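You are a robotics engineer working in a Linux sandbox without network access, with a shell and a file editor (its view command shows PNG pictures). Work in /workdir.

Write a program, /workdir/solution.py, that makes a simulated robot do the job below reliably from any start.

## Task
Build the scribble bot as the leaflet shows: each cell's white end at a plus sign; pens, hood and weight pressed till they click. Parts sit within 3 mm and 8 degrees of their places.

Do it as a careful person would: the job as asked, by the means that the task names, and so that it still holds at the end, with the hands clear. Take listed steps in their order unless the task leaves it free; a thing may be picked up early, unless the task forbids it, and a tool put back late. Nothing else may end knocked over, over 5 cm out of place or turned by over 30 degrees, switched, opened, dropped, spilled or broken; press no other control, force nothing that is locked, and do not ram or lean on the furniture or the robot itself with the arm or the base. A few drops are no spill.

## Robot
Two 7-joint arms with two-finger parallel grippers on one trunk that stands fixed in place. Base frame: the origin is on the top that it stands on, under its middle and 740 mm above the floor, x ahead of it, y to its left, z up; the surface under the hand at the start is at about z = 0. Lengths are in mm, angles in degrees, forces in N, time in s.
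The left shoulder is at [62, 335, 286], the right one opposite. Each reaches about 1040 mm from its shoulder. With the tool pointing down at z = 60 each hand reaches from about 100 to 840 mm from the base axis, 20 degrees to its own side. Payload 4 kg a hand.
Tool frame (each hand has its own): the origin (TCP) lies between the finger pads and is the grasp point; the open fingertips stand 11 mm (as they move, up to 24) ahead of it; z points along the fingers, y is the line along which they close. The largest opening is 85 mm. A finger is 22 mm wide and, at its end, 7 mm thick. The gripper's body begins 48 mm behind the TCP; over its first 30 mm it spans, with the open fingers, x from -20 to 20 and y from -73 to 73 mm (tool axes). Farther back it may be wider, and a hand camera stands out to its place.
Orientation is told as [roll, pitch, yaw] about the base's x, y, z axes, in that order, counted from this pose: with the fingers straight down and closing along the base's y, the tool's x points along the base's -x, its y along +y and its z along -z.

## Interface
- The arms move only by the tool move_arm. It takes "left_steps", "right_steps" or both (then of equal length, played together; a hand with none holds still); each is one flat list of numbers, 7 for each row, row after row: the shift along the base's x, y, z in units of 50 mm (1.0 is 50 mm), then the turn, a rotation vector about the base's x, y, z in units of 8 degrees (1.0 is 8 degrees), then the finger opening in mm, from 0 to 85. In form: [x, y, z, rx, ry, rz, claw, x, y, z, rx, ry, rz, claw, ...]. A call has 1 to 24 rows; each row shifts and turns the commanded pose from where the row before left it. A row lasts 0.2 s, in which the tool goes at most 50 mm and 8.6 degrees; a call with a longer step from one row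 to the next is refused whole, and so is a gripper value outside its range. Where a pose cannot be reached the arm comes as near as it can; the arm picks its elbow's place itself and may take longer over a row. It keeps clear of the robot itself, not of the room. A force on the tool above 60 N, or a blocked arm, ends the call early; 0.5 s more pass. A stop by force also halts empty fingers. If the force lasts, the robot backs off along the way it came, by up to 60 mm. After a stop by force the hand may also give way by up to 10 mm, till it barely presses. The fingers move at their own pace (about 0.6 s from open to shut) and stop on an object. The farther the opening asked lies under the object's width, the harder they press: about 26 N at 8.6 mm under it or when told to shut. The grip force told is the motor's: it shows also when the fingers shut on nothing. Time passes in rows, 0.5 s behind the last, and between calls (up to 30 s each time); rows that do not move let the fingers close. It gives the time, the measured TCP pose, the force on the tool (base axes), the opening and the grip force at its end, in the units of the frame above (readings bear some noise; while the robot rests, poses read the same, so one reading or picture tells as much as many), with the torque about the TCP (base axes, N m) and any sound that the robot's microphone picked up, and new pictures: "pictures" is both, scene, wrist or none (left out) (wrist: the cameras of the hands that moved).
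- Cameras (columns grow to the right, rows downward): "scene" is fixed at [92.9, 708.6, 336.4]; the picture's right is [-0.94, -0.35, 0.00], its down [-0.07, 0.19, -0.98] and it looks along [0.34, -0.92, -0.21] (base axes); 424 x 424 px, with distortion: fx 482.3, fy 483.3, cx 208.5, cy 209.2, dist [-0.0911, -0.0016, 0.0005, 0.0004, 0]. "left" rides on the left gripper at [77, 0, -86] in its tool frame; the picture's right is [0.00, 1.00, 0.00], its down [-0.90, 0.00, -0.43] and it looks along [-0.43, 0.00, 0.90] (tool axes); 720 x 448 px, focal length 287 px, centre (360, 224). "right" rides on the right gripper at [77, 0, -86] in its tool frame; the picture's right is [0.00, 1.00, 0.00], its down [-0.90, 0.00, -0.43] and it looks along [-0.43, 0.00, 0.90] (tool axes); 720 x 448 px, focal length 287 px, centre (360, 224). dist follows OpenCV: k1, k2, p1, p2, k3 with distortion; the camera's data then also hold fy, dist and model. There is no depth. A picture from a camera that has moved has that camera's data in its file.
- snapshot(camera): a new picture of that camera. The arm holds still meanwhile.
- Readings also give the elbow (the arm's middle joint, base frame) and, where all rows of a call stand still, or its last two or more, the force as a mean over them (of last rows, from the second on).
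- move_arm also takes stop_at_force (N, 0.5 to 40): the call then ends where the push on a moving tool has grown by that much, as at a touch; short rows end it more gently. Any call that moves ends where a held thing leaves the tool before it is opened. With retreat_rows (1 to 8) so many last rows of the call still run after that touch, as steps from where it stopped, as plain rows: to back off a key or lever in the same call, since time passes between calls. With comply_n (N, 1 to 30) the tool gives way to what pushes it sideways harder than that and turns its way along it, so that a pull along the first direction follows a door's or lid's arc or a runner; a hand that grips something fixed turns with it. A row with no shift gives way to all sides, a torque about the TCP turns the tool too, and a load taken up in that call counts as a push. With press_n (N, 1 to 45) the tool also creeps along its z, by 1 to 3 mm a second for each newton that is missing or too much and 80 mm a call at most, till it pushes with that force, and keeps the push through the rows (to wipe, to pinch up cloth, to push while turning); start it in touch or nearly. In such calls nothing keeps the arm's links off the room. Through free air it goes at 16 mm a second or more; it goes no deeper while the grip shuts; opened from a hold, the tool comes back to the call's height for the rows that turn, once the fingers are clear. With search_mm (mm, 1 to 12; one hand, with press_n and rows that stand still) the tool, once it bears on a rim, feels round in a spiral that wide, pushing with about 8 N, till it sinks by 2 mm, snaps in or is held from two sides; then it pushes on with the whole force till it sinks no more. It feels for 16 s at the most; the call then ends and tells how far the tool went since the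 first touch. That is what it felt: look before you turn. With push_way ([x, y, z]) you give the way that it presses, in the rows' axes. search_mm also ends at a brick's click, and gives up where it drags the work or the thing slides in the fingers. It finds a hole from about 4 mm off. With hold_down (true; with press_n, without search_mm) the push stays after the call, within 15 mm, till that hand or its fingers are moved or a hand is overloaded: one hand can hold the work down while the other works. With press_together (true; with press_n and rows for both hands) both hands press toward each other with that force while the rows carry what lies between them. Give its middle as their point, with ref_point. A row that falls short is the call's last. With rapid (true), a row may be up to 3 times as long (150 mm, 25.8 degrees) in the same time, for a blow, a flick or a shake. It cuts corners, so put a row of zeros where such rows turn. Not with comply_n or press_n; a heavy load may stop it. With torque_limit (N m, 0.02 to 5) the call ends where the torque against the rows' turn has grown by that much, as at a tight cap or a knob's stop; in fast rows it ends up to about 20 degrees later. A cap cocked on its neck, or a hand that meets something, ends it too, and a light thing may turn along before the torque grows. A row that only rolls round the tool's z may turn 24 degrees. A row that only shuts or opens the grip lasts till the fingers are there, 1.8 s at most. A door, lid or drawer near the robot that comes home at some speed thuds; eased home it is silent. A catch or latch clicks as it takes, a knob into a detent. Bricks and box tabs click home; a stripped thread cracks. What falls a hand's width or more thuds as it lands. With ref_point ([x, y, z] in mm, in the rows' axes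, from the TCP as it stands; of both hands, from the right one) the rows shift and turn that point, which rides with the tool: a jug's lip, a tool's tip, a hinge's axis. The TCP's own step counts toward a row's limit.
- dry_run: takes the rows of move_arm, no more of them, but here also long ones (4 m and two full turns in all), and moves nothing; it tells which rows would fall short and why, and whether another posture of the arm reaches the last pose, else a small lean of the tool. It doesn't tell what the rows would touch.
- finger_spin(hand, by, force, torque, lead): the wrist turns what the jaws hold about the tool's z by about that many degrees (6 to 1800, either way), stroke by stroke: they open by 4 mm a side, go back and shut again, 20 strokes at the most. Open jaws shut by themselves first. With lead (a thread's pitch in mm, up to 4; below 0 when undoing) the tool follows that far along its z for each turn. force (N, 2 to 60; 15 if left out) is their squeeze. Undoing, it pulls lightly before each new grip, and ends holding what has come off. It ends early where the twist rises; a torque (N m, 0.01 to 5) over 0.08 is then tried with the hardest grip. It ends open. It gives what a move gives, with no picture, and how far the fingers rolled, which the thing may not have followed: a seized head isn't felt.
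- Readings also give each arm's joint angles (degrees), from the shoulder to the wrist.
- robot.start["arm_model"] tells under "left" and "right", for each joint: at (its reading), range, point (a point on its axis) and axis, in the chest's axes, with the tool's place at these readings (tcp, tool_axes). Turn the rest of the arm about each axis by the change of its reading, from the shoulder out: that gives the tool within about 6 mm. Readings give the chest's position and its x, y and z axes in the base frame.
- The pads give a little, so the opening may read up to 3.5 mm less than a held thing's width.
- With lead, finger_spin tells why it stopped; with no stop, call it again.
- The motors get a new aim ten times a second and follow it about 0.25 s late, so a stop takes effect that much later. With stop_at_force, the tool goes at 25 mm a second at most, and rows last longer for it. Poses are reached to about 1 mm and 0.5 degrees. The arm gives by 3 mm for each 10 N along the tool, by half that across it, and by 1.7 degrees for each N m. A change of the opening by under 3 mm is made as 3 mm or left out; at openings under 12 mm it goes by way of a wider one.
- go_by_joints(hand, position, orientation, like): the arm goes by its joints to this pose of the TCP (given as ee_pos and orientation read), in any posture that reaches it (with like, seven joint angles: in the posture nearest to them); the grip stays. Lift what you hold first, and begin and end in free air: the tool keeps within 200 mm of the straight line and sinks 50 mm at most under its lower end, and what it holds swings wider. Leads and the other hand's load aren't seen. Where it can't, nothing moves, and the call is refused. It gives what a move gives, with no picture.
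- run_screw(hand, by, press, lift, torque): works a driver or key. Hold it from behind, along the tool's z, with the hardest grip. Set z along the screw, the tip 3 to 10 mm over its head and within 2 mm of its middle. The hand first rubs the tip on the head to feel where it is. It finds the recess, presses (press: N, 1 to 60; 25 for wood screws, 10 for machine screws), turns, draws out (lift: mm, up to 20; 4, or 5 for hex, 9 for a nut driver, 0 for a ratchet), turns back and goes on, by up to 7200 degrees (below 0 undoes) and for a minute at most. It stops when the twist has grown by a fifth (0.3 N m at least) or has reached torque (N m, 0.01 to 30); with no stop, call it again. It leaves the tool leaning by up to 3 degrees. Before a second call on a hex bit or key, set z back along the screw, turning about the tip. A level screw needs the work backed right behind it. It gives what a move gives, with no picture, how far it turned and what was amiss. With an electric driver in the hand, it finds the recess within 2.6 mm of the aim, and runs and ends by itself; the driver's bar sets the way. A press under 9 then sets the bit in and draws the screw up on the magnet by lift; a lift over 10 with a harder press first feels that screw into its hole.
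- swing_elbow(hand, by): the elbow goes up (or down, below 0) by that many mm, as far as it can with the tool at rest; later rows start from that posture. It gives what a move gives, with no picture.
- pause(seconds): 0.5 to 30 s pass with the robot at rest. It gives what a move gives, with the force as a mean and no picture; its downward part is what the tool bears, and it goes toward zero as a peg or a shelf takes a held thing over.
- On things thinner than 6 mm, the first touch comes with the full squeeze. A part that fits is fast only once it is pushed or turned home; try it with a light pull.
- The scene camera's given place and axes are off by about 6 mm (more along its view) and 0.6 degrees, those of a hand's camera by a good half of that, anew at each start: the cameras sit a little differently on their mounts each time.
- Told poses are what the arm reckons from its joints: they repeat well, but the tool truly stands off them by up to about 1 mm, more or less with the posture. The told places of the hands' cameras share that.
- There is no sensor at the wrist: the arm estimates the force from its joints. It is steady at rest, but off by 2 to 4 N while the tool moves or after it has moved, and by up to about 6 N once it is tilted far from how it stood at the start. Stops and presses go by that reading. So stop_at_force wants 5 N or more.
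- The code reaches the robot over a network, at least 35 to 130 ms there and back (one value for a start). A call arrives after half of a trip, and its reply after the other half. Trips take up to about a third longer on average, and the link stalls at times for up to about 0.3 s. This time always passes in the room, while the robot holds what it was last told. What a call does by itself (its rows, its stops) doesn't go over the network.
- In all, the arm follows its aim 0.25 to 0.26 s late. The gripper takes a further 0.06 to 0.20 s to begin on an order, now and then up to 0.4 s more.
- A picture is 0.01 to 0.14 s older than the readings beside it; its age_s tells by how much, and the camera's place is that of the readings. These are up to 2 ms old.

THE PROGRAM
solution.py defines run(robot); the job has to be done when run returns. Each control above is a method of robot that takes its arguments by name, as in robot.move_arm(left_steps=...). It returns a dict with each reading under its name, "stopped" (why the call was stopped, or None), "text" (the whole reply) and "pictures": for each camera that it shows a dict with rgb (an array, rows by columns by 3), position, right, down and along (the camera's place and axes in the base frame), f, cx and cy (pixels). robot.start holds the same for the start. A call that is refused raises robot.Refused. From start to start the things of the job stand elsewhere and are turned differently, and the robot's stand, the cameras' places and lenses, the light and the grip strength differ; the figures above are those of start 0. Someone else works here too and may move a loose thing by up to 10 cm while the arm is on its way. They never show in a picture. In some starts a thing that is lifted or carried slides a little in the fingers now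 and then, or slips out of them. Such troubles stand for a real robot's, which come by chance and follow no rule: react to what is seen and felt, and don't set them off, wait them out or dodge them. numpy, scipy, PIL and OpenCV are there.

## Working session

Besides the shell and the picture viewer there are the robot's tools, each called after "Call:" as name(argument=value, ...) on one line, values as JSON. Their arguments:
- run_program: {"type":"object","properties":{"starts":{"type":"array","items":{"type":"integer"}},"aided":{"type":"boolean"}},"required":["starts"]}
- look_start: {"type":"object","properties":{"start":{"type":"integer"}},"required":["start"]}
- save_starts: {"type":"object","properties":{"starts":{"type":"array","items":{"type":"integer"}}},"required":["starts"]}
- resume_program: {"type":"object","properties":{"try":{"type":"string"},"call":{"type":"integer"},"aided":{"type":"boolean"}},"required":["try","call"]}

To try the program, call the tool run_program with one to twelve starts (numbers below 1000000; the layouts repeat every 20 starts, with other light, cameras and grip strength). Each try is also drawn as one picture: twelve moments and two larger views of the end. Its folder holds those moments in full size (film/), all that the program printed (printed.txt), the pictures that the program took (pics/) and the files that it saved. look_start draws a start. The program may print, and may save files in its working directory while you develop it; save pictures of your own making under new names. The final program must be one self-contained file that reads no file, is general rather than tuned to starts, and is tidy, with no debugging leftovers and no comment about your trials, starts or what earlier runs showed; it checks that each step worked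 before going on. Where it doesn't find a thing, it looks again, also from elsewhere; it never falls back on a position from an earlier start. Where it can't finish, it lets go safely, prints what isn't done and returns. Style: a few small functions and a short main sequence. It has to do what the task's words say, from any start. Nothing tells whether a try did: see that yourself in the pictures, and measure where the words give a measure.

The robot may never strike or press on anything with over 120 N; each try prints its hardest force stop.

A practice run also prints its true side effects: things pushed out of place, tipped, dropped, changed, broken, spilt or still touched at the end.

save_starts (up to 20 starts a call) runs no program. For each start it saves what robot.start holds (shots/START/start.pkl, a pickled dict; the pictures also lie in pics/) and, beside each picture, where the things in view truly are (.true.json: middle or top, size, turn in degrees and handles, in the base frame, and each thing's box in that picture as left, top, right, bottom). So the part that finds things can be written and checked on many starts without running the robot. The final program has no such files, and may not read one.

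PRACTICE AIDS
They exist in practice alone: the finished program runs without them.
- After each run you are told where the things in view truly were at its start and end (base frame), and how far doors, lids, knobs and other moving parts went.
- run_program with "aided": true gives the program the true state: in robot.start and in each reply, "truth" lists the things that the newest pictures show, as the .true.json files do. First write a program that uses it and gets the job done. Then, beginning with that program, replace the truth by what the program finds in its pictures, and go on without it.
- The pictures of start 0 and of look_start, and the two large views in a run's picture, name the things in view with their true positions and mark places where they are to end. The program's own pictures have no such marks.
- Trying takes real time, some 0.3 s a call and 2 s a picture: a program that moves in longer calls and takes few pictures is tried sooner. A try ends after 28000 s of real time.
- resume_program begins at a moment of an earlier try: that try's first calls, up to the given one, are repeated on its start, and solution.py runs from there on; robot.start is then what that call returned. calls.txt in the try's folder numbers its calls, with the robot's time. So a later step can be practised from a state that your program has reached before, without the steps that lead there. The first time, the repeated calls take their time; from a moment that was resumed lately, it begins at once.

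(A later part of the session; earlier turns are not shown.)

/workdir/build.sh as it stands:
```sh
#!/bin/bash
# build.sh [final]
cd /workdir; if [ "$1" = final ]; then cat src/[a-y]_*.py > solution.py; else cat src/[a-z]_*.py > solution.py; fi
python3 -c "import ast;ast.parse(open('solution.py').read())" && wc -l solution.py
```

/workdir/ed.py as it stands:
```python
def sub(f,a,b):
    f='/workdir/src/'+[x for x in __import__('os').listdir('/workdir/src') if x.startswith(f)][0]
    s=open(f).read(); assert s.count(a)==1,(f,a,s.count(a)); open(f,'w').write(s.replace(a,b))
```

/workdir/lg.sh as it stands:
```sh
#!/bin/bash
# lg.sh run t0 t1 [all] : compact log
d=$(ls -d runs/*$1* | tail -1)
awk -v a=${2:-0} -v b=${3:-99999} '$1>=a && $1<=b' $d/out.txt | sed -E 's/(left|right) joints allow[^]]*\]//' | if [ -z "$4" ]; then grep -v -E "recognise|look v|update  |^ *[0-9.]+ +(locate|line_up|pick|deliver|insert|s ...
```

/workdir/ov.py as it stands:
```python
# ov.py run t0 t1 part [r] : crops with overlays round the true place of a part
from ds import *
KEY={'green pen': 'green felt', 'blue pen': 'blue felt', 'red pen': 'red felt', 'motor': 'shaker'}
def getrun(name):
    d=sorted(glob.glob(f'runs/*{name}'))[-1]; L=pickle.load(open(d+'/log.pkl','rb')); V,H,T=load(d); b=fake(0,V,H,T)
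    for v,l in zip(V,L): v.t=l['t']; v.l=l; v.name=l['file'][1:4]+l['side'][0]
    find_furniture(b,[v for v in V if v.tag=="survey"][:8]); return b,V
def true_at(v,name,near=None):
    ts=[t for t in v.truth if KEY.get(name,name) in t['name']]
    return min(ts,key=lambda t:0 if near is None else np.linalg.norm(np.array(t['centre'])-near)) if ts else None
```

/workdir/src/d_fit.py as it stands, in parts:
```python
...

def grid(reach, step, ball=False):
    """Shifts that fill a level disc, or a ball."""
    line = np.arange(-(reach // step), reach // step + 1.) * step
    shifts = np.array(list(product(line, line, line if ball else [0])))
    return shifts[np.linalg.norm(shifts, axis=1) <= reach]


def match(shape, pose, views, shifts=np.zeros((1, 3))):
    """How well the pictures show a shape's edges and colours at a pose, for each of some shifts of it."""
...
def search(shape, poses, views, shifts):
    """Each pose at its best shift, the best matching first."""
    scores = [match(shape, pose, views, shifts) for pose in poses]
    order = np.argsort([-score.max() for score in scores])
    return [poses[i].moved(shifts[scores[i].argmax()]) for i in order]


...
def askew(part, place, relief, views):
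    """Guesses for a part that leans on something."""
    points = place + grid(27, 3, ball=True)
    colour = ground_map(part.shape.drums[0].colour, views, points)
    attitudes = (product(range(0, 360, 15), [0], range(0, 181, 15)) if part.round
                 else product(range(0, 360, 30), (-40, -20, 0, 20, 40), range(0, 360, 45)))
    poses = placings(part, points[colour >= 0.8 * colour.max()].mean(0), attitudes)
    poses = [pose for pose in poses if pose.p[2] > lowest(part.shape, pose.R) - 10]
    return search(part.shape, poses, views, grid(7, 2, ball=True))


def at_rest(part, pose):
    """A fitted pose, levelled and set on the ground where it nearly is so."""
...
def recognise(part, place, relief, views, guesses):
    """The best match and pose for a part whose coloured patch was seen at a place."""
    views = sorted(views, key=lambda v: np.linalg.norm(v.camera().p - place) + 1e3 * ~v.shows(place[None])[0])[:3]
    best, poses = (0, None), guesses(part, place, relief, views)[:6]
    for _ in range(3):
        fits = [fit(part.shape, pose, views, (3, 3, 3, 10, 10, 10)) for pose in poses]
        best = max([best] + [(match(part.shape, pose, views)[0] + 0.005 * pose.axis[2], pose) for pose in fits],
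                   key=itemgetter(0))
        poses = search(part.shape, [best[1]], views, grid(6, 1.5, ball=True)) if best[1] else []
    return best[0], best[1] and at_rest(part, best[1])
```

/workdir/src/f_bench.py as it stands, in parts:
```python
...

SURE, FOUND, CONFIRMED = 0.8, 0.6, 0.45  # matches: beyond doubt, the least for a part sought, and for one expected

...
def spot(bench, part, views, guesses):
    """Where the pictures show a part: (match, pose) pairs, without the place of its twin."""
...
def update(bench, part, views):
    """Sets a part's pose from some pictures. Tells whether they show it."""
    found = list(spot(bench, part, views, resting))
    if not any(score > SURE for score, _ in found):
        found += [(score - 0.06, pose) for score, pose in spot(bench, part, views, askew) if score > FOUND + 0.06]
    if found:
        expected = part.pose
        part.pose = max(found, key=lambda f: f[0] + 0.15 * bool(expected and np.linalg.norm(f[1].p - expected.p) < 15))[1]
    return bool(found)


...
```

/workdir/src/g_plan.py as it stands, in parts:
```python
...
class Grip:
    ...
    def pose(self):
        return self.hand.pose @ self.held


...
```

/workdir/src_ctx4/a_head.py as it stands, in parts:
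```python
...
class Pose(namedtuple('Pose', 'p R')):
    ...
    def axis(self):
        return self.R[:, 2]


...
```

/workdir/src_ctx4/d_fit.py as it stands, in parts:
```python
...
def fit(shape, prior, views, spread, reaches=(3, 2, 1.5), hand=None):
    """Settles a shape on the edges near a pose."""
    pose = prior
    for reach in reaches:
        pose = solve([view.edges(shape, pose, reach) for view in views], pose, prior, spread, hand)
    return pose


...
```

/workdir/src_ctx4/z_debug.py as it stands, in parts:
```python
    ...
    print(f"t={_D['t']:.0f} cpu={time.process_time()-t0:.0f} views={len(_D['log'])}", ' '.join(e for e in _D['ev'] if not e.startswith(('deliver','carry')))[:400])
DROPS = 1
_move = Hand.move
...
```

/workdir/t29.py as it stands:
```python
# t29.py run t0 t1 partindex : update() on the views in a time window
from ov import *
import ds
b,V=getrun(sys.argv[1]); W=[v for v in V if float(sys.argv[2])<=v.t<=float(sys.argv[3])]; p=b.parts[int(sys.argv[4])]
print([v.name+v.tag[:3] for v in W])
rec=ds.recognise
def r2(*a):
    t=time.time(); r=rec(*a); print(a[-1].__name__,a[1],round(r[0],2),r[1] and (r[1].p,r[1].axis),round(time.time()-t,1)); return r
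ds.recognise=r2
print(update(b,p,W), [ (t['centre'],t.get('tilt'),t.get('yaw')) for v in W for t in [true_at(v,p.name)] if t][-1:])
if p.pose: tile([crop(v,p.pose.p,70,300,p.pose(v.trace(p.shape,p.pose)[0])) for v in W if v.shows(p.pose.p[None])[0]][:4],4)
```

```bash
cd /workdir && python3 - <<'E'
from ed import sub
sub('d','''    best, poses = (0, None), guesses(part, place, relief, views)[:6]
    for _ in range(3):
        fits = [fit(part.shape, pose, views, (3, 3, 3, 10, 10, 10)) for pose in poses]
        best = max([best] + [(match(part.shape, pose, views)[0] + 0.005 * pose.axis[2], pose) for pose in fits],
                   key=itemgetter(0))
        poses = search(part.shape, [best[1]], views, grid(6, 1.5, ball=True)) if best[1] else []
    return best[0], best[1] and at_rest(part, best[1])
''','''    fits = [fit(part.shape, pose, views, LOOSE) for pose in guesses(part, place, relief, views)[:6]]
    scores = [match(part.shape, pose, views)[0] + 0.005 * pose.axis[2] for pose in fits]
    return (max(scores), at_rest(part, fits[np.argmax(scores)])) if fits else (0, None)
''')
sub('d','''    return search(part.shape, poses, views, grid(7, 2, ball=True))
''','''    rough = [fit(part.shape, pose, views, LOOSE) for pose in search(part.shape, poses, views, grid(7, 2, ball=True))[:6]]
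    return search(part.shape, rough, views, grid(6, 1.5, ball=True))
''')
sub('d','''def grid(reach''','''LOOSE = (3, 3, 3, 10, 10, 10)  # how far a fit may shift and turn a guess


def grid(reach''')
sub('f','''        found += [(score - 0.06, pose) for score, pose in spot(bench, part, views, askew) if score > FOUND + 0.06]
''','''        found += [(score - 0.1, pose) for score, pose in spot(bench, part, views, askew) if score - 0.1 > FOUND]
''')
sub('f','= 0.8, 0.6, 0.45','= 0.75, 0.6, 0.45')
E
python3 t29.py 016_start8 1206 1232 4 | tail -5;  (python3 t16.py s > o1.txt &  python3 t16.py c > o2.txt; wait); cat o1.txt o2.txt | cut -c1-330
```

```text
askew [374.12 120.91  52.01] 0.81 (array([376.44,  99.87,  37.51]), array([-0.02,  0.83,  0.55])) 1.7
askew [410.14  96.94 118.  ] 0.41 (array([421.44,  74.7 , 139.31]), array([-0.44,  0.73, -0.51])) 1.6
askew [366.09 144.89  95.01] 0.58 (array([367.98, 168.1 , 105.5 ]), array([ 0.02, -0.87, -0.5 ])) 1.6
askew [342.15  84.87 118.  ] 0.46 (array([322.28,  74.83, 152.7 ]), array([ 0.49,  0.13, -0.86])) 1.7
True [([376.0, 101.0, 38.0], 55, -105.0)]
25 c:0.92/0.17[-0.9,-0.1,-0.1]t90 c:0.92/0.17[-0.6,0.9,-0.1]t90 m:0.82/0.39[-0.3,0.4,-0.3]t0 h:0.89/0.56[0.7,-0.2,-0.5]t0 g:0.90/0.36[0.3,-0.1,0.0]t0 b:0.88/0.47[0.4,-0.1,0.0]t0 r:0.79/0.31[0.5,-1.2,0.0]t0 w:0.99/0.44[-0.1,-0.2,0.0]t0
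23 c:0.86/0.43[-0.1,1.7,-0.1]t90 c:0.87/0.43[0.6,1.3,-0.1]t90 m:0.80/0.34[5.0,1.1,-0.6]t19 h:0.86/0.12[1.2,1.9,-0.5]t0 g:0.90/0.34[0.2,0.5,0.0]t0 b:0.87/0.39[-0.0,0.9,0.0]t0 r:0.78/0.34[0.1,0.7,0.0]t0 w:1.03/0.42[1.9,3.3,-5.5]t0
29 c:0.85/0.37[-0.0,1.1,-0.1]t90 c:0.84/0.37[-0.1,1.4,-0.1]t90 m:0.81/0.67[0.1,0.1,-0.3]t0 h:1.04/0.06[1.0,-0.0,0.3]t90 g:0.88/0.30[0.9,-0.4,0.0]t0 b:0.87/0.34[0.8,-0.3,0.0]t0 r:0.71/0.43[0.4,-0.3,0.0]t0 w:0.92/0.44[-0.9,0.6,0.0]t0
30 c:0.84/0.41[-0.9,-1.2,-0.0]t90 c:0.84/0.41[0.9,-1.7,-0.1]t90 m:0.78/0.14[-0.5,-0.4,-0.3]t0 h:0.92/0.54[-0.4,-0.3,-0.5]t0 g:0.87/0.30[0.2,-1.5,0.0]t0 b:0.86/0.37[0.5,-1.3,0.0]t0 r:0.72/0.46[1.0,-1.5,0.0]t0 w:0.72/0.27[-0.3,0.1,0.4]t90
31 c:0.90/0.22[-0.9,0.6,-0.0]t90 c:0.90/0.22[-1.3,-0.1,-0.1]t90 m:0.74/0.66[-0.3,-0.0,-0.3]t90 h:0.87/0.78[-1.0,0.9,-0.5]t0 g:0.87/0.42[-0.4,0.9,0.0]t0 b:0.86/0.40[-0.2,-0.4,0.0]t0 r:0.71/0.48[0.4,0.8,0.0]t0 w:0.98/0.41[-0.4,-0.0,0.0]t0
33 c:0.87/0.62[0.9,0.7,-0.1]t90 c:0.87/0.62[-0.3,-0.1,-0.1]t90 m:0.81/0.24[3.9,2.8,-0.6]t19 h:0.98/0.56[-0.2,-0.8,-0.5]t0 g:0.87/0.35[1.2,-0.0,0.0]t0 b:0.88/0.42[0.5,0.1,0.0]t0 r:0.72/0.40[0.3,0.3,0.0]t0 w:0.99/0.36[0.3,-1.2,0.0]t0
34 c:0.76/0.58[0.1,0.5,-0.1]t90 c:0.76/0.59[0.3,0.6,-0.0]t90 m:0.78/0.34[-0.2,-0.6,-0.3]t0 h:1.02/0.35[-0.4,-0.9,-0.5]t0 g:0.87/0.33[-0.1,0.1,0.0]t0 b:0.85/0.34[0.1,0.0,0.0]t0 r:0.70/0.39[-0.8,-0.1,0.0]t0 w:0.85/0.49[-1.2,-0.1,0.0]t0
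36 c:0.89/0.51[1.0,1.2,-0.0]t90 c:0.89/0.32[1.8,1.1,-0.1]t90 m:0.80/0.41[0.4,0.2,-0.3]t0 h:0.98/0.68[-1.0,-0.6,-0.1]t22 g:0.86/0.60[0.7,0.4,0.0]t0 b:0.91/0.46[1.8,0.1,0.0]t0 r:0.76/0.35[1.8,0.1,0.0]t0 w:0.95/0.46[-0.2,-0.9,0.0]t0
37 c:0.79/0.32[0.4,-0.1,-0.0]t90 c:0.79/0.48[1.0,0.8,-0.1]t90 m:0.78/0.51[0.1,0.8,-0.3]t0 h:0.85/0.57[-1.0,-1.3,-0.5]t0 g:0.85/0.39[-1.0,0.8,0.0]t0 b:0.86/0.42[0.3,0.4,0.0]t0 r:0.72/0.44[-0.4,0.3,0.0]t0 w:0.76/0.37[-0.5,0.0,0.4]t90
t1 c:0.86/0.52[0.9,0.3,-0.1]t90 c:0.86/0.52[1.9,-0.5,-1.1]t90 m:0.68/0.48[0.0,-0.0,-0.3]t0 h:0.89/0.46[-0.3,0.4,-0.5]t0 g:0.79/0.47[0.4,-0.1,0.0]t0 b:0.82/0.41[0.4,-0.6,0.0]t0 r:0.82/0.27[0.4,0.2,0.0]t0 w:0.95/0.48[-0.3,0.1,0.0]t0
25 c:0.95/0.33[-1.1,-0.5,-0.1]t90 c:0.97/0.35[-0.5,0.8,-0.1]t90 m:0.92/0.65[0.1,-0.1,-0.3]t0 h:1.00/0.56[0.7,0.1,-0.5]t0 b:0.88/0.27[0.4,0.0,0.0]t0 w:1.00/0.31[0.1,0.3,0.0]t0
23 c:0.94/0.35[0.9,0.9,-0.1]t90 c:0.91/0.54[0.3,1.2,-0.1]t90 m:0.90/0.55[0.1,0.7,-0.3]t0 h:1.00/0.43[-0.2,0.4,-0.5]t0 b:0.89/0.27[0.1,0.9,0.0]t0 w:1.00/0.28[0.2,0.5,0.0]t0
29 c:0.91/0.44[-0.2,0.7,-0.1]t90 c:0.85/0.18[-0.3,0.6,-0.1]t90 m:0.95/0.41[0.3,0.2,-0.3]t0 h:0.99/0.53[0.3,-0.4,0.3]t90 b:0.85/0.23[0.1,-0.1,0.0]t0 w:1.02/0.29[0.0,0.6,0.0]t0
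30 c:0.86/0.39[-0.6,-1.3,-0.1]t90 c:0.78/0.66[0.7,-1.6,-0.1]t90 m:0.82/0.35[0.3,0.2,-0.3]t0 h:0.94/0.50[0.3,0.4,-0.5]t0 b:0.83/0.21[0.2,-0.8,0.0]t0 w:0.76/0.42[0.5,0.4,0.4]t90
31 c:0.89/0.22[-0.5,-0.5,-0.1]t90 c:0.89/0.20[-0.8,-1.2,-0.1]t90 m:0.75/0.53[-0.2,0.2,-0.2]t90 h:0.96/0.64[0.1,0.2,-0.5]t0 b:0.88/0.24[-0.3,0.5,0.0]t0 w:1.00/0.30[-0.2,0.4,0.0]t0
33 c:0.90/0.50[-0.4,-0.8,-0.1]t90 c:0.88/0.37[1.3,0.6,-0.1]t90 m:0.75/0.37[0.7,-0.4,-0.3]t0 h:1.02/0.55[0.4,-0.2,-0.5]t0 b:0.85/0.23[0.5,-0.1,0.0]t0 w:1.04/0.40[0.7,0.2,0.0]t0
34 c:0.62/0.56[0.1,0.7,-0.1]t90 c:0.84/0.51 MISS m:0.76/0.36[-0.2,-0.2,-0.3]t0 h:0.96/0.48[0.0,-0.0,-0.5]t0 b:0.85/0.29[-0.3,0.4,0.0]t0 w:0.87/0.42[-0.3,-0.3,0.0]t0
36 c:0.92/0.40[1.1,0.6,-0.0]t90 c:0.93/0.19[0.4,0.3,-0.1]t90 m:0.85/0.40[1.1,-0.9,-0.3]t0 h:0.95/0.44[-0.3,-0.7,-0.0]t22 b:0.89/0.25[1.0,-0.3,0.0]t0 w:0.98/0.40[0.7,-0.5,0.0]t0
37 c:0.86/0.18[0.4,-0.9,-0.1]t90 c:0.90/0.42[1.0,0.2,-0.1]t90 m:0.75/0.74[-0.1,-0.0,-0.3]t0 h:0.93/0.16[0.1,-0.1,-0.5]t0 b:0.86/0.23[-0.0,0.0,0.0]t0 w:0.75/0.38[-0.5,0.3,0.4]t90
t1 
```

```bash
cd /workdir && sed -i 's/^DROPS = 1/DROPS = 0/' src/z_debug.py && ./build.sh
```

```text
1274 solution.py
```

Call:
run_program(starts=[40,44,45,46,49,55,58,59], aided=true)

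```text
start 40: the program ran to its end; ended at 1752 s after 957 calls; force stops 0; side effects: none; picture: runs/018_start40/film.png
truly, at the start (base frame, mm): round cell middle [300.0, 177.0, 19.0], turned 159.0 degrees; round cell middle [261.0, 22.0, 19.0], turned -129.0 degrees; shaker motor middle [405.0, -245.0, 41.0], turned -164.0 degrees; red felt pen middle [385.0, 215.0, 57.0], turned -90.0 degrees; blue felt pen middle [385.0, 160.0, 57.0], turned -90.0 degrees; green felt pen middle [385.0, 105.0, 57.0], turned -90.0 degrees; motor hood middle [380.0, -348.0, 29.0], turned 31.0 degrees; wobble weight middle [255.0, -282.0, 18.0], turned 150.0 degrees; bot deck middle [330.0, -57.0, 71.0], turned -90.0 degrees; blue project board middle [330.0, -50.0, 31.0], turned -90.0 degrees; bot leaflet middle [595.0, -71.0, 133.0], turned -90.0 degrees; blue club t-shirt middle [620.0, -462.0, 37.0], its own corners (two of the hem, then the upper outer ends) [[633.0, -529.0, 2.0], [602.0, -485.0, 2.0], [611.0, -352.0, 1.0], [684.0, -476.0, 5.0]], the middle of its top edge [627.0, -425.0, 56.0], 17% lying open
truly, at the end (base frame, mm): round cell middle [346.0, -18.0, 69.0], turned 89.0 degrees; round cell middle [314.0, -18.0, 69.0], turned -91.0 degrees; red felt pen middle [282.0, -2.0, 59.0], turned 143.0 degrees; blue felt pen middle [378.0, -3.0, 59.0], turned -46.0 degrees; green felt pen middle [329.0, -112.0, 59.0], turned -120.0 degrees; motor hood middle [329.0, -72.0, 93.0], turned -157.0 degrees; wobble weight middle [329.0, -81.0, 118.0], turned -90.0 degrees; bot deck middle [330.0, -57.0, 71.0], turned -91.0 degrees; blue project board middle [330.0, -50.0, 31.0], turned -90.0 degrees; green club t-shirt middle [619.0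, 360.0, 35.0], its own corners (two of the hem, then the upper outer ends) [[538.0, 365.0, 2.0], [614.0, 383.0, 1.0], [635.0, 262.0, 1.0], [558.0, 433.0, 3.0]], the middle of its top edge [710.0, 308.0, 2.0], 17% lying open; bot leaflet middle [595.0, -71.0, 133.0], turned -90.0 degrees
The scribble bot is built.
t=1752 cpu=161 views=139 pick:cell@324 924:left the 1146:heard: thud 1401:left the 1454:left the

start 44: the program ran to its end; ended at 1096 s after 615 calls; force stops 0; side effects: none; picture: runs/018_start44/film.png
truly, at the start (base frame, mm): round cell middle [275.0, 255.0, 19.0], turned -90.0 degrees; round cell middle [197.0, 237.0, 19.0], turned 118.0 degrees; shaker motor middle [349.0, -143.0, 41.0], turned -80.0 degrees; red felt pen middle [385.0, 265.0, 57.0], turned -90.0 degrees; blue felt pen middle [385.0, 210.0, 57.0], turned -90.0 degrees; green felt pen middle [385.0, 155.0, 57.0], turned -90.0 degrees; motor hood middle [291.0, -260.0, 29.0], turned 76.0 degrees; wobble weight middle [247.0, 27.0, 18.0], turned -94.0 degrees; bot leaflet middle [600.0, 0.0, 133.0], turned -90.0 degrees; bot deck middle [330.0, -7.0, 71.0], turned -90.0 degrees; blue project board middle [330.0, 0.0, 31.0], turned -90.0 degrees; green club t-shirt middle [619.0, 410.0, 35.0], its own corners (two of the hem, then the upper outer ends) [[538.0, 415.0, 2.0], [614.0, 433.0, 1.0], [635.0, 312.0, 1.0], [558.0, 483.0, 3.0]], the middle of its top edge [710.0, 358.0, 2.0], 17% lying open; blue club t-shirt middle [620.0, -412.0, 37.0], its own corners (two of the hem, then the upper outer ends) [[632.0, -479.0, 2.0], [602.0, -435.0, 2.0], [611.0, -302.0, 1.0], [684.0, -426.0, 5.0]], the middle of its top edge [627.0, -375.0, 56.0], 17%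 lying open
truly, at the end (base frame, mm): round cell middle [315.0, 32.0, 69.0], turned -90.0 degrees; round cell middle [347.0, 32.0, 69.0], turned 90.0 degrees; red felt pen middle [282.0, 48.0, 59.0], turned -90.0 degrees; blue felt pen middle [378.0, 48.0, 59.0], turned 165.0 degrees; green felt pen middle [330.0, -62.0, 59.0], turned 149.0 degrees; motor hood middle [330.0, -22.0, 93.0], turned -5.0 degrees; wobble weight middle [331.0, -31.0, 118.0], turned -90.0 degrees; bot deck middle [330.0, -7.0, 71.0], turned -90.0 degrees; blue project board middle [330.0, 0.0, 31.0], turned -90.0 degrees; blue club t-shirt middle [620.0, -412.0, 37.0], its own corners (two of the hem, then the upper outer ends) [[632.0, -479.0, 2.0], [602.0, -435.0, 2.0], [611.0, -302.0, 1.0], [684.0, -426.0, 5.0]], the middle of its top edge [627.0, -375.0, 56.0], 17% lying open; bot leaflet middle [600.0, 0.0, 133.0], turned -90.0 degrees
The scribble bot is built.
t=1096 cpu=71 views=89

start 45: the program ran to its end; ended at 1125 s after 626 calls; force stops 0; side effects: none; picture: runs/018_start45/film.png
truly, at the start (base frame, mm): round cell middle [153.0, 282.0, 19.0], turned -74.0 degrees; round cell middle [151.0, 182.0, 19.0], turned 24.0 degrees; shaker motor middle [395.0, 84.0, 41.0], turned -68.0 degrees; red felt pen middle [335.0, 315.0, 57.0], turned -90.0 degrees; blue felt pen middle [335.0, 260.0, 57.0], turned -90.0 degrees; green felt pen middle [335.0, 205.0, 57.0], turned -90.0 degrees; motor hood middle [418.0, -214.0, 29.0], turned 45.0 degrees; wobble weight middle [224.0, -43.0, 18.0], turned 31.0 degrees; green club t-shirt middle [569.0, 460.0, 35.0], its own corners (two of the hem, then the upper outer ends) [[488.0, 465.0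, 2.0], [564.0, 483.0, 1.0], [585.0, 362.0, 1.0], [508.0, 533.0, 3.0]], the middle of its top edge [660.0, 408.0, 2.0], 17% lying open; bot deck middle [280.0, 43.0, 71.0], turned -90.0 degrees; bot leaflet middle [557.0, 64.0, 133.0], turned -93.0 degrees; blue project board middle [280.0, 50.0, 31.0], turned -90.0 degrees
truly, at the end (base frame, mm): round cell middle [263.0, 82.0, 69.0], turned -90.0 degrees; round cell middle [296.0, 82.0, 69.0], turned 90.0 degrees; shaker motor middle [280.0, 28.0, 91.0], turned -56.0 degrees; red felt pen middle [232.0, 98.0, 59.0], turned 75.0 degrees; blue felt pen middle [328.0, 98.0, 59.0], turned -103.0 degrees; green felt pen middle [280.0, -12.0, 59.0], turned 134.0 degrees; motor hood middle [280.0, 28.0, 93.0], turned -119.0 degrees; wobble weight middle [280.0, 19.0, 118.0], turned -90.0 degrees; bot deck middle [280.0, 43.0, 71.0], turned -90.0 degrees; blue club t-shirt middle [570.0, -362.0, 37.0], its own corners (two of the hem, then the upper outer ends) [[582.0, -429.0, 2.0], [552.0, -385.0, 2.0], [561.0, -252.0, 1.0], [633.0, -376.0, 5.0]], the middle of its top edge [577.0, -325.0, 56.0], 17% lying open; blue project board middle [280.0, 50.0, 31.0], turned -90.0 degrees; bot leaflet middle [557.0, 64.0, 133.0], turned -93.0 degrees
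The scribble bot is built.
t=1125 cpu=76 views=90 pick:cell@354

start 46: the program ran to its end; ended at 1125 s after 619 calls; force stops 0; side effects: none; picture: runs/018_start46/film.png
truly, at the start (base frame, mm): round cell middle [225.0, 305.0, 19.0], turned -90.0 degrees; round cell middle [202.0, 231.0, 19.0], turned -79.0 degrees; shaker motor middle [281.0, 166.0, 41.0], turned -22.0 degrees; red felt pen middle [335.0, 315.0, 57.0], turned -90.0 degrees; blue felt pen middle [335.0, 260.0, 57.0], turned -90.0 degrees; green felt pen middle [335.0, 205.0, 57.0], turned -90.0 degrees; motor hood middle [200.0, 42.0, 29.0], turned -129.0 degrees; wobble weight middle [310.0, -183.0, 18.0], turned 131.0 degrees; bot deck middle [280.0, 43.0, 71.0], turned -90.0 degrees; bot leaflet middle [562.0, 132.0, 133.0], turned -90.0 degrees; blue project board middle [280.0, 50.0, 31.0], turned -90.0 degrees; green club t-shirt middle [569.0, 460.0, 35.0], its own corners (two of the hem, then the upper outer ends) [[488.0, 465.0, 2.0], [564.0, 483.0, 1.0], [585.0, 362.0, 1.0], [508.0, 533.0, 3.0]], the middle of its top edge [661.0, 408.0, 2.0], 17% lying open
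truly, at the end (base frame, mm): round cell middle [264.0, 82.0, 69.0], turned -91.0 degrees; round cell middle [297.0, 82.0, 69.0], turned 90.0 degrees; red felt pen middle [232.0, 98.0, 59.0], turned -90.0 degrees; blue felt pen middle [328.0, 98.0, 59.0], turned -46.0 degrees; green felt pen middle [280.0, -12.0, 59.0], turned -81.0 degrees; motor hood middle [280.0, 28.0, 93.0], turned -114.0 degrees; wobble weight middle [280.0, 19.0, 118.0], turned -91.0 degrees; bot deck middle [280.0, 43.0, 71.0], turned -90.0 degrees; blue club t-shirt middle [570.0, -362.0, 37.0], its own corners (two of the hem, then the upper outer ends) [[582.0, -430.0, 2.0], [552.0, -385.0, 2.0], [560.0, -252.0, 1.0], [633.0, -376.0, 5.0]], the middle of its top edge [577.0, -325.0, 56.0], 17% lying open; blue project board middle [280.0, 50.0, 31.0], turned -90.0 degrees; bot leaflet middle [562.0, 132.0, 133.0], turned -90.0 degrees
The scribble bot is built.
t=1124 cpu=70 views=87 369:left the

start 49: the program ran to its end; ended at 1227 s after 659 calls; force stops 0; side effects: none; picture: runs/018_start49/film.png
truly, at the start (base frame, mm): round cell middle [239.0, 251.0, 19.0], turned -64.0 degrees; round cell middle [249.0, 136.0, 19.0], turned -86.0 degrees; shaker motor middle [284.0, -134.0, 41.0], turned -34.0 degrees; red felt pen middle [385.0, 265.0, 57.0], turned -90.0 degrees; blue felt pen middle [385.0, 210.0, 57.0], turned -90.0 degrees; green felt pen middle [385.0, 155.0, 57.0], turned -90.0 degrees; motor hood middle [144.0, -203.0, 20.0], turned 88.0 degrees; wobble weight middle [209.0, -137.0, 18.0], turned 2.0 degrees; bot deck middle [330.0, -7.0, 71.0], turned -90.0 degrees; blue project board middle [330.0, 0.0, 31.0], turned -90.0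 degrees; bot leaflet middle [606.0, -5.0, 133.0], turned -87.0 degrees; green club t-shirt middle [619.0, 410.0, 35.0], its own corners (two of the hem, then the upper outer ends) [[538.0, 415.0, 2.0], [614.0, 433.0, 1.0], [635.0, 312.0, 1.0], [558.0, 483.0, 3.0]], the middle of its top edge [710.0, 358.0, 2.0], 17% lying open
truly, at the end (base frame, mm): round cell middle [314.0, 31.0, 69.0], turned -90.0 degrees; round cell middle [346.0, 32.0, 69.0], turned 90.0 degrees; shaker motor middle [331.0, -23.0, 91.0], turned -57.0 degrees; red felt pen middle [282.0, 48.0, 59.0], turned 110.0 degrees; blue felt pen middle [378.0, 48.0, 59.0], turned -119.0 degrees; green felt pen middle [331.0, -62.0, 59.0], turned 61.0 degrees; motor hood middle [330.0, -22.0, 93.0], turned -22.0 degrees; wobble weight middle [331.0, -32.0, 118.0], turned -90.0 degrees; bot deck middle [330.0, -7.0, 71.0], turned -90.0 degrees; blue project board middle [330.0, 0.0, 31.0], turned -90.0 degrees; blue club t-shirt middle [620.0, -412.0, 37.0], its own corners (two of the hem, then the upper outer ends) [[632.0, -479.0, 2.0], [602.0, -435.0, 2.0], [611.0, -302.0, 1.0], [684.0, -426.0, 5.0]], the middle of its top edge [627.0, -375.0, 56.0], 17% lying open; bot leaflet middle [606.0, -5.0, 133.0], turned -87.0 degrees
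The scribble bot is built.
t=1227 cpu=88 views=95

start 55: the program ran to its end; ended at 1253 s after 724 calls; force stops 0; side effects: none; picture: runs/018_start55/film.png
truly, at the start (base frame, mm): round cell middle [92.0, 41.0, 7.0], turned -57.0 degrees; round cell middle [199.0, 4.0, 19.0], turned 57.0 degrees; shaker motor middle [309.0, -251.0, 41.0], turned 62.0 degrees; red felt pen middle [385.0, 165.0, 57.0], turned -90.0 degrees; blue felt pen middle [385.0, 110.0, 57.0], turned -90.0 degrees; green felt pen middle [385.0, 55.0, 57.0], turned -90.0 degrees; motor hood middle [441.0, -368.0, 29.0], turned 132.0 degrees; wobble weight middle [267.0, -356.0, 18.0], turned 55.0 degrees; bot leaflet middle [594.0, -49.0, 133.0], turned -90.0 degrees; blue club t-shirt middle [620.0, -512.0, 37.0], its own corners (two of the hem, then the upper outer ends) [[633.0, -579.0, 2.0], [602.0, -535.0, 2.0], [611.0, -402.0, 1.0], [684.0, -526.0, 5.0]], the middle of its top edge [627.0, -475.0, 56.0], 17% lying open; bot deck middle [330.0, -107.0, 71.0], turned -90.0 degrees; green club t-shirt middle [619.0, 310.0, 35.0], its own corners (two of the hem, then the upper outer ends) [[538.0, 315.0, 2.0], [614.0, 333.0, 1.0], [635.0, 212.0, 1.0], [558.0, 383.0, 3.0]], the middle of its top edge [711.0, 258.0, 2.0], 17% lying open; blue project board middle [330.0, -100.0, 31.0], turned -90.0 degrees
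truly, at the end (base frame, mm): round cell middle [314.0, -68.0, 69.0], turned -90.0 degrees; round cell middle [346.0, -68.0, 69.0], turned 90.0 degrees; red felt pen middle [282.0, -52.0, 59.0], turned -33.0 degrees; blue felt pen middle [378.0, -52.0, 59.0], turned -91.0 degrees; green felt pen middle [330.0, -162.0, 59.0], turned -164.0 degrees; motor hood middle [330.0, -122.0, 93.0], turned 133.0 degrees; wobble weight middle [330.0, -131.0, 118.0], turned -91.0 degrees; bot deck middle [330.0, -107.0, 71.0], turned -90.0 degrees; blue project board middle [330.0, -100.0, 31.0], turned -90.0 degrees; green club t-shirt middle [619.0, 310.0, 35.0], its own corners (two of the hem, then the upper outer ends) [[538.0, 315.0, 2.0], [614.0, 333.0, 1.0], [635.0, 212.0, 1.0], [558.0, 383.0, 3.0]], the middle of its top edge [711.0, 258.0, 2.0], 17% lying open; bot leaflet middle [594.0, -49.0, 133.0], turned -90.0 degrees
The scribble bot is built.
t=1253 cpu=94 views=106 382:heard: thud 916:heard: thud 988:reach

start 58: the program ran to its end; ended at 1047 s after 578 calls; force stops 0; side effects: none; picture: runs/018_start58/film.png
truly, at the start (base frame, mm): round cell middle [204.0, 179.0, 19.0], turned -23.0 degrees; round cell middle [187.0, 108.0, 19.0], turned 31.0 degrees; shaker motor middle [445.0, 48.0, 41.0], turned 129.0 degrees; red felt pen middle [385.0, 265.0, 57.0], turned -90.0 degrees; blue felt pen middle [385.0, 210.0, 57.0], turned -90.0 degrees; green felt pen middle [385.0, 155.0, 57.0], turned -90.0 degrees; motor hood middle [381.0, -313.0, 29.0], turned -168.0 degrees; wobble weight middle [220.0, -225.0, 18.0], turned 83.0 degrees; bot deck middle [330.0, -7.0, 71.0], turned -90.0 degrees; blue project board middle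 [330.0, 0.0, 31.0], turned -90.0 degrees; bot leaflet middle [609.0, -71.0, 133.0], turned -89.0 degrees; green club t-shirt middle [619.0, 410.0, 35.0], its own corners (two of the hem, then the upper outer ends) [[538.0, 415.0, 2.0], [614.0, 433.0, 1.0], [635.0, 312.0, 1.0], [558.0, 483.0, 3.0]], the middle of its top edge [711.0, 358.0, 2.0], 17% lying open
truly, at the end (base frame, mm): round cell middle [346.0, 32.0, 69.0], turned 90.0 degrees; round cell middle [314.0, 33.0, 69.0], turned -90.0 degrees; red felt pen middle [282.0, 48.0, 59.0], turned 65.0 degrees; blue felt pen middle [378.0, 48.0, 59.0], turned 149.0 degrees; green felt pen middle [330.0, -62.0, 59.0], turned 161.0 degrees; motor hood middle [330.0, -22.0, 93.0], turned -4.0 degrees; wobble weight middle [330.0, -31.0, 118.0], turned -90.0 degrees; bot deck middle [330.0, -7.0, 71.0], turned -90.0 degrees; blue project board middle [330.0, 0.0, 31.0], turned -90.0 degrees; blue club t-shirt middle [620.0, -412.0, 37.0], its own corners (two of the hem, then the upper outer ends) [[632.0, -480.0, 2.0], [602.0, -435.0, 2.0], [610.0, -302.0, 1.0], [683.0, -426.0, 5.0]], the middle of its top edge [627.0, -375.0, 56.0], 17% lying open
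The scribble bot is built.
t=1047 cpu=77 views=83

start 59: the program ran to its end; ended at 1112 s after 611 calls; force stops 0; side effects: none; picture: runs/018_start59/film.png
truly, at the start (base frame, mm): round cell middle [201.0, 231.0, 19.0], turned 26.0 degrees; round cell middle [241.0, 49.0, 19.0], turned 120.0 degrees; shaker motor middle [430.0, -92.0, 41.0], turned -14.0 degrees; red felt pen middle [385.0, 265.0, 57.0], turned -90.0 degrees; blue felt pen middle [385.0, 210.0, 57.0], turned -90.0 degrees; green felt pen middle [385.0, 155.0, 57.0], turned -90.0 degrees; motor hood middle [256.0, -149.0, 29.0], turned -37.0 degrees; wobble weight middle [308.0, -258.0, 18.0], turned 164.0 degrees; bot deck middle [330.0, -7.0, 71.0], turned -90.0 degrees; blue project board middle [330.0, 0.0, 31.0], turned -90.0 degrees; bot leaflet middle [611.0, 16.0, 133.0], turned -91.0 degrees; green club t-shirt middle [619.0, 410.0, 35.0], its own corners (two of the hem, then the upper outer ends) [[538.0, 415.0, 2.0], [614.0, 433.0, 1.0], [635.0, 312.0, 1.0], [558.0, 483.0, 3.0]], the middle of its top edge [711.0, 358.0, 2.0], 17% lying open
truly, at the end (base frame, mm): round cell middle [314.0, 32.0, 69.0], turned -91.0 degrees; round cell middle [346.0, 31.0, 69.0], turned 90.0 degrees; shaker motor middle [330.0, -22.0, 91.0], turned -119.0 degrees; red felt pen middle [282.0, 48.0, 59.0], turned 90.0 degrees; blue felt pen middle [378.0, 47.0, 59.0], turned -167.0 degrees; green felt pen middle [330.0, -62.0, 59.0], turned 29.0 degrees; motor hood middle [330.0, -22.0, 93.0], turned 113.0 degrees; wobble weight middle [330.0, -31.0, 118.0], turned -90.0 degrees; bot deck middle [330.0, -7.0, 71.0], turned -90.0 degrees; blue project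 board middle [330.0, 0.0, 31.0], turned -90.0 degrees; green club t-shirt middle [619.0, 410.0, 35.0], its own corners (two of the hem, then the upper outer ends) [[538.0, 415.0, 2.0], [614.0, 433.0, 1.0], [635.0, 312.0, 1.0], [558.0, 483.0, 3.0]], the middle of its top edge [711.0, 358.0, 2.0], 17% lying open; bot leaflet middle [611.0, 16.0, 133.0], turned -91.0 degrees
The scribble bot is built.
t=1112 cpu=93 views=89
```

```bash
cd /workdir; ./lg.sh 018_start55 340 420; echo; ./lg.sh 018_start55 895 1010; echo; ./lg.sh 018_start46 355 400
```

```text
 350.5 update -> True cell <[91.1 41.6 7. ] ax[55 -84 0] hx33> TRUTH[92.0, 41.0, 7.0] yaw-57.0 tilt91 err[-0.9 0.6 -0. ] 
 350.5 plan -> [G(left cell w49.5 held<[3.3 0. 17.2] ax[0 100 0] hx-0>) Goal(board 9 <[239.8 0.8 18.9] ax[100 0 0] hx90>)] 
 370.4 lastlook <[91.4 42.8 7. ] ax[55 -84 0] hx33> d [0.3 0.2 0. ] 0.80
 373.2 #230 m l [95.8 45.7 23.5] F [-1.7 -1.3 0.6] w 58.40 stop_at_force: 8 
 374.6 pick -> True 
 381.8 #233 g l [233.2 1.1 258. ] F [1.1 -1.1 0.1] w 0.70 heard: thud | stopped (left hand): the held thing left the tool; the commanded pose is now the measured one
 381.8 carry -> False 
 382.9 deliver -> False 
 410.4 update -> True cell <[233.4 2.8 18.9] ax[100 -6 0] hx87> TRUTH[235.0, 3.0, 19.0] yaw-4.0 tilt119 err[-1.6 -0.2 -0.1] 
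 410.4 plan -> [G(left cell w14 held<[0. 0. 20.] ax[100 0 0] hx-90>) Goal(seat 0 <[313.4 -68.6 69. ] ax[0 -100 0] hx0>)] 

 908.7 lastlook <[384.7 164.9 57. ] ax[0 0 100] hx-14> d [-0.4 0.2 0. ] 0.71
 911.5 #543 m l [384.9 164.7 102.4] F [0.8 -1.3 0.7] w 22.80 stop_at_force: 8 
 912.4 pick -> True 
 915.9 #546 m l [319.4 27.4 188.8] F [-0.5 0.2 -0.5] w 0.00 heard: thud | stopped in row 9 (left hand): the held thing left the tool; the commanded pose is now the measured one
 915.9 carry -> False 
 918.0 deliver -> False 
 943.8 update -> True red pen <[315.6 11.9 20. ] ax[-26 -97 0] hx-15> TRUTH[319.0, 12.0, 20.0] yaw-25.0 tilt87 err[-3.4 -0.1 -0. ] 
 943.8 plan -> [G(left red pen w12 held<[3. 0. 20.] ax[100 0 0] hx-90>) Goal(board 183 <[271.9 -251.2 20. ] ax[50 -87 0] hx30>)] 
 967.9 lastlook <[316.5 13.1 20. ] ax[-28 -96 0] hx-16> d [-0.1 0.1 0. ] 0.70
 970.9 #574 m l [317.6 15.7 40.2] F [-0.1 -0.9 0.6] w 21.40 stop_at_force: 8 
 972.0 pick -> True 
 977.1 carry -> True 
 979.5 measure_held  <[2.8 0. 20.1] ax[100 -1 -1] hx-91> m0.72 TRUTH[274.0, -251.0, 55.0] yaw26.0 tilt87 err[-1.5 0. 0.3] 
 981.6 measure_held  <[3. 0. 20.1] ax[100 -1 -7] hx-91> m0.72 TRUTH[273.0, -252.0, 31.0] yaw26.0 tilt88 err[-0.7 0.4 0.8] 
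 983.3 #584 m l [271.3 -249.8 41.1] F [1.2 -0.8 1.1] w 11.90 stop_at_force: 6 TOUCH
 983.3 set_down -> True 
 985.8 deliver -> False 
 987.8 #587 m l [270.6 -248. 348.2] F [0.3 -0.6 -1.4] w 21.40 left hand out of reach, approached as far as the arm can: row 3 (row 3: joint 6 at its end (1 is at the shoulder); short by 31.0 mm and 0.0 degrees)

 361.1 lastlook <[224.9 306.2 19. ] ax[0 -100 0] hx0> d [-0.4 -0. -0. ] 0.81
 364.1 #184 m r [225. 306.1 41.8] F [0.4 -0.6 2.7] w 22.80 stop_at_force: 8 
 365.1 pick -> True 
 368.7 #187 m r [223.2 131.6 129.2] F [0. -1.7 1.7] w 0.00 stopped in row 9 (right hand): the held thing left the tool; the commanded pose is now the measured one
 368.7 carry -> False 
 371.0 deliver -> False 
```

```bash
cd /workdir && ./lg.sh 018_start40 905 960; echo ...; ./lg.sh 018_start40 1130 1200; echo ...; ./lg.sh 018_start40 1385 1500
```

```text
 915.7 lastlook <[385.3 214.7 57. ] ax[0 0 100] hx-15> d [-1. 0.5 0. ] 0.76
 918.7 #528 m l [385.2 214.6 102. ] F [0.2 1.1 3.3] w 22.40 stop_at_force: 8 
 919.8 pick -> True 
 923.7 #531 m l [310.8 59. 188.3] F [0.1 1.4 2.5] w 0.00 stopped in row 11 (left hand): the held thing left the tool; the commanded pose is now the measured one
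 923.7 carry -> False 
 925.8 deliver -> False 
 948.1 update -> True red pen <[288.1 116.1 20. ] ax[-100 4 0] hx-92> TRUTH[291.0, 116.0, 20.0] yaw103.0 tilt87 err[-2.9 0.1 -0. ] 
...
1136.9 lastlook <[254.9 -282.3 18. ] ax[0 0 100] hx151> d [-0.4 0.2 -0. ] 0.95
1140.0 #639 m l [262.3 -286.3 37.1] F [0.9 0.6 2.1] w 22.40 stop_at_force: 8 
1141.1 pick -> True 
1145.7 #642 m l [314.2 -127. 171.2] F [1.2 1.3 1.6] w 0.00 heard: thud | stopped in row 12 (left hand): the held thing left the tool; the commanded pose is now the measured one
1145.7 carry -> False 
1148.0 deliver -> False 
1188.0 update -> True weight <[314. -187.1 19.4] ax[-70 -72 0] hx-44> TRUTH[314.0, -187.0, 19.0] yaw-44.0 tilt91 err[0. -0.1 0.4] 
...
1395.6 lastlook <[408. -298.1 18. ] ax[0 0 100] hx-31> d [0.2 0.3 0. ] 0.98
1398.6 #768 m r [400.4 -293.4 37.8] F [-2.1 -0.2 3.1] w 22.00 stop_at_force: 8 
1399.7 pick -> True 
1401.3 #770 m r [400. -293.4 159.8] F [-1.1 0.5 -1. ] w 0.00 stopped in row 6 (right hand): the held thing left the tool; the commanded pose is now the measured one
1401.3 carry -> False 
1403.4 deliver -> False 
1428.0 update -> True weight <[386.1 -310.1 19.4] ax[87 -50 0] hx60> TRUTH[386.0, -310.0, 19.0] yaw60.0 tilt91 err[0.1 -0.1 0.4] 
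1428.0 plan -> [G(right weight w31.5 held<[4.4 0.3 20.5] ax[71 0 -71] hx-90>) Goal(board 4 <[408.3 -297.7 25.6] ax[0 0 100] hx-150>)] 
1448.5 lastlook <[385.9 -310.7 19.4] ax[88 -47 0] hx62> d [-0.2 0.4 0. ] 0.69
1451.3 #798 m r [396.1 -315.7 36.7] F [-0.6 -0.4 0.3] w 40.20 stop_at_force: 8 
1452.2 pick -> True 
1453.5 #800 m r [396.1 -316. 99.9] F [0.3 1. -2.3] w 0.00 stopped in row 3 (right hand): the held thing left the tool; the commanded pose is now the measured one
1453.5 carry -> False 
1456.0 deliver -> False 
1486.7 update -> True weight <[388.5 -322.8 19.4] ax[79 -61 0] hx52> TRUTH[389.0, -322.0, 19.0] yaw53.0 tilt91 err[-0.5 -0.8 0.4] 
1486.7 plan -> [G(right weight w31.5 held<[0. 0.3 19.2] ax[97 0 -26] hx-90>) Goal(board 188 <[280.3 -269.7 19.4] ax[100 0 0] hx90>)] 
```

```bash
cd /workdir && sed -i 's/^DROPS = 0/DROPS = 1/' src/z_debug.py && ./build.sh
```

```text
1274 solution.py
```

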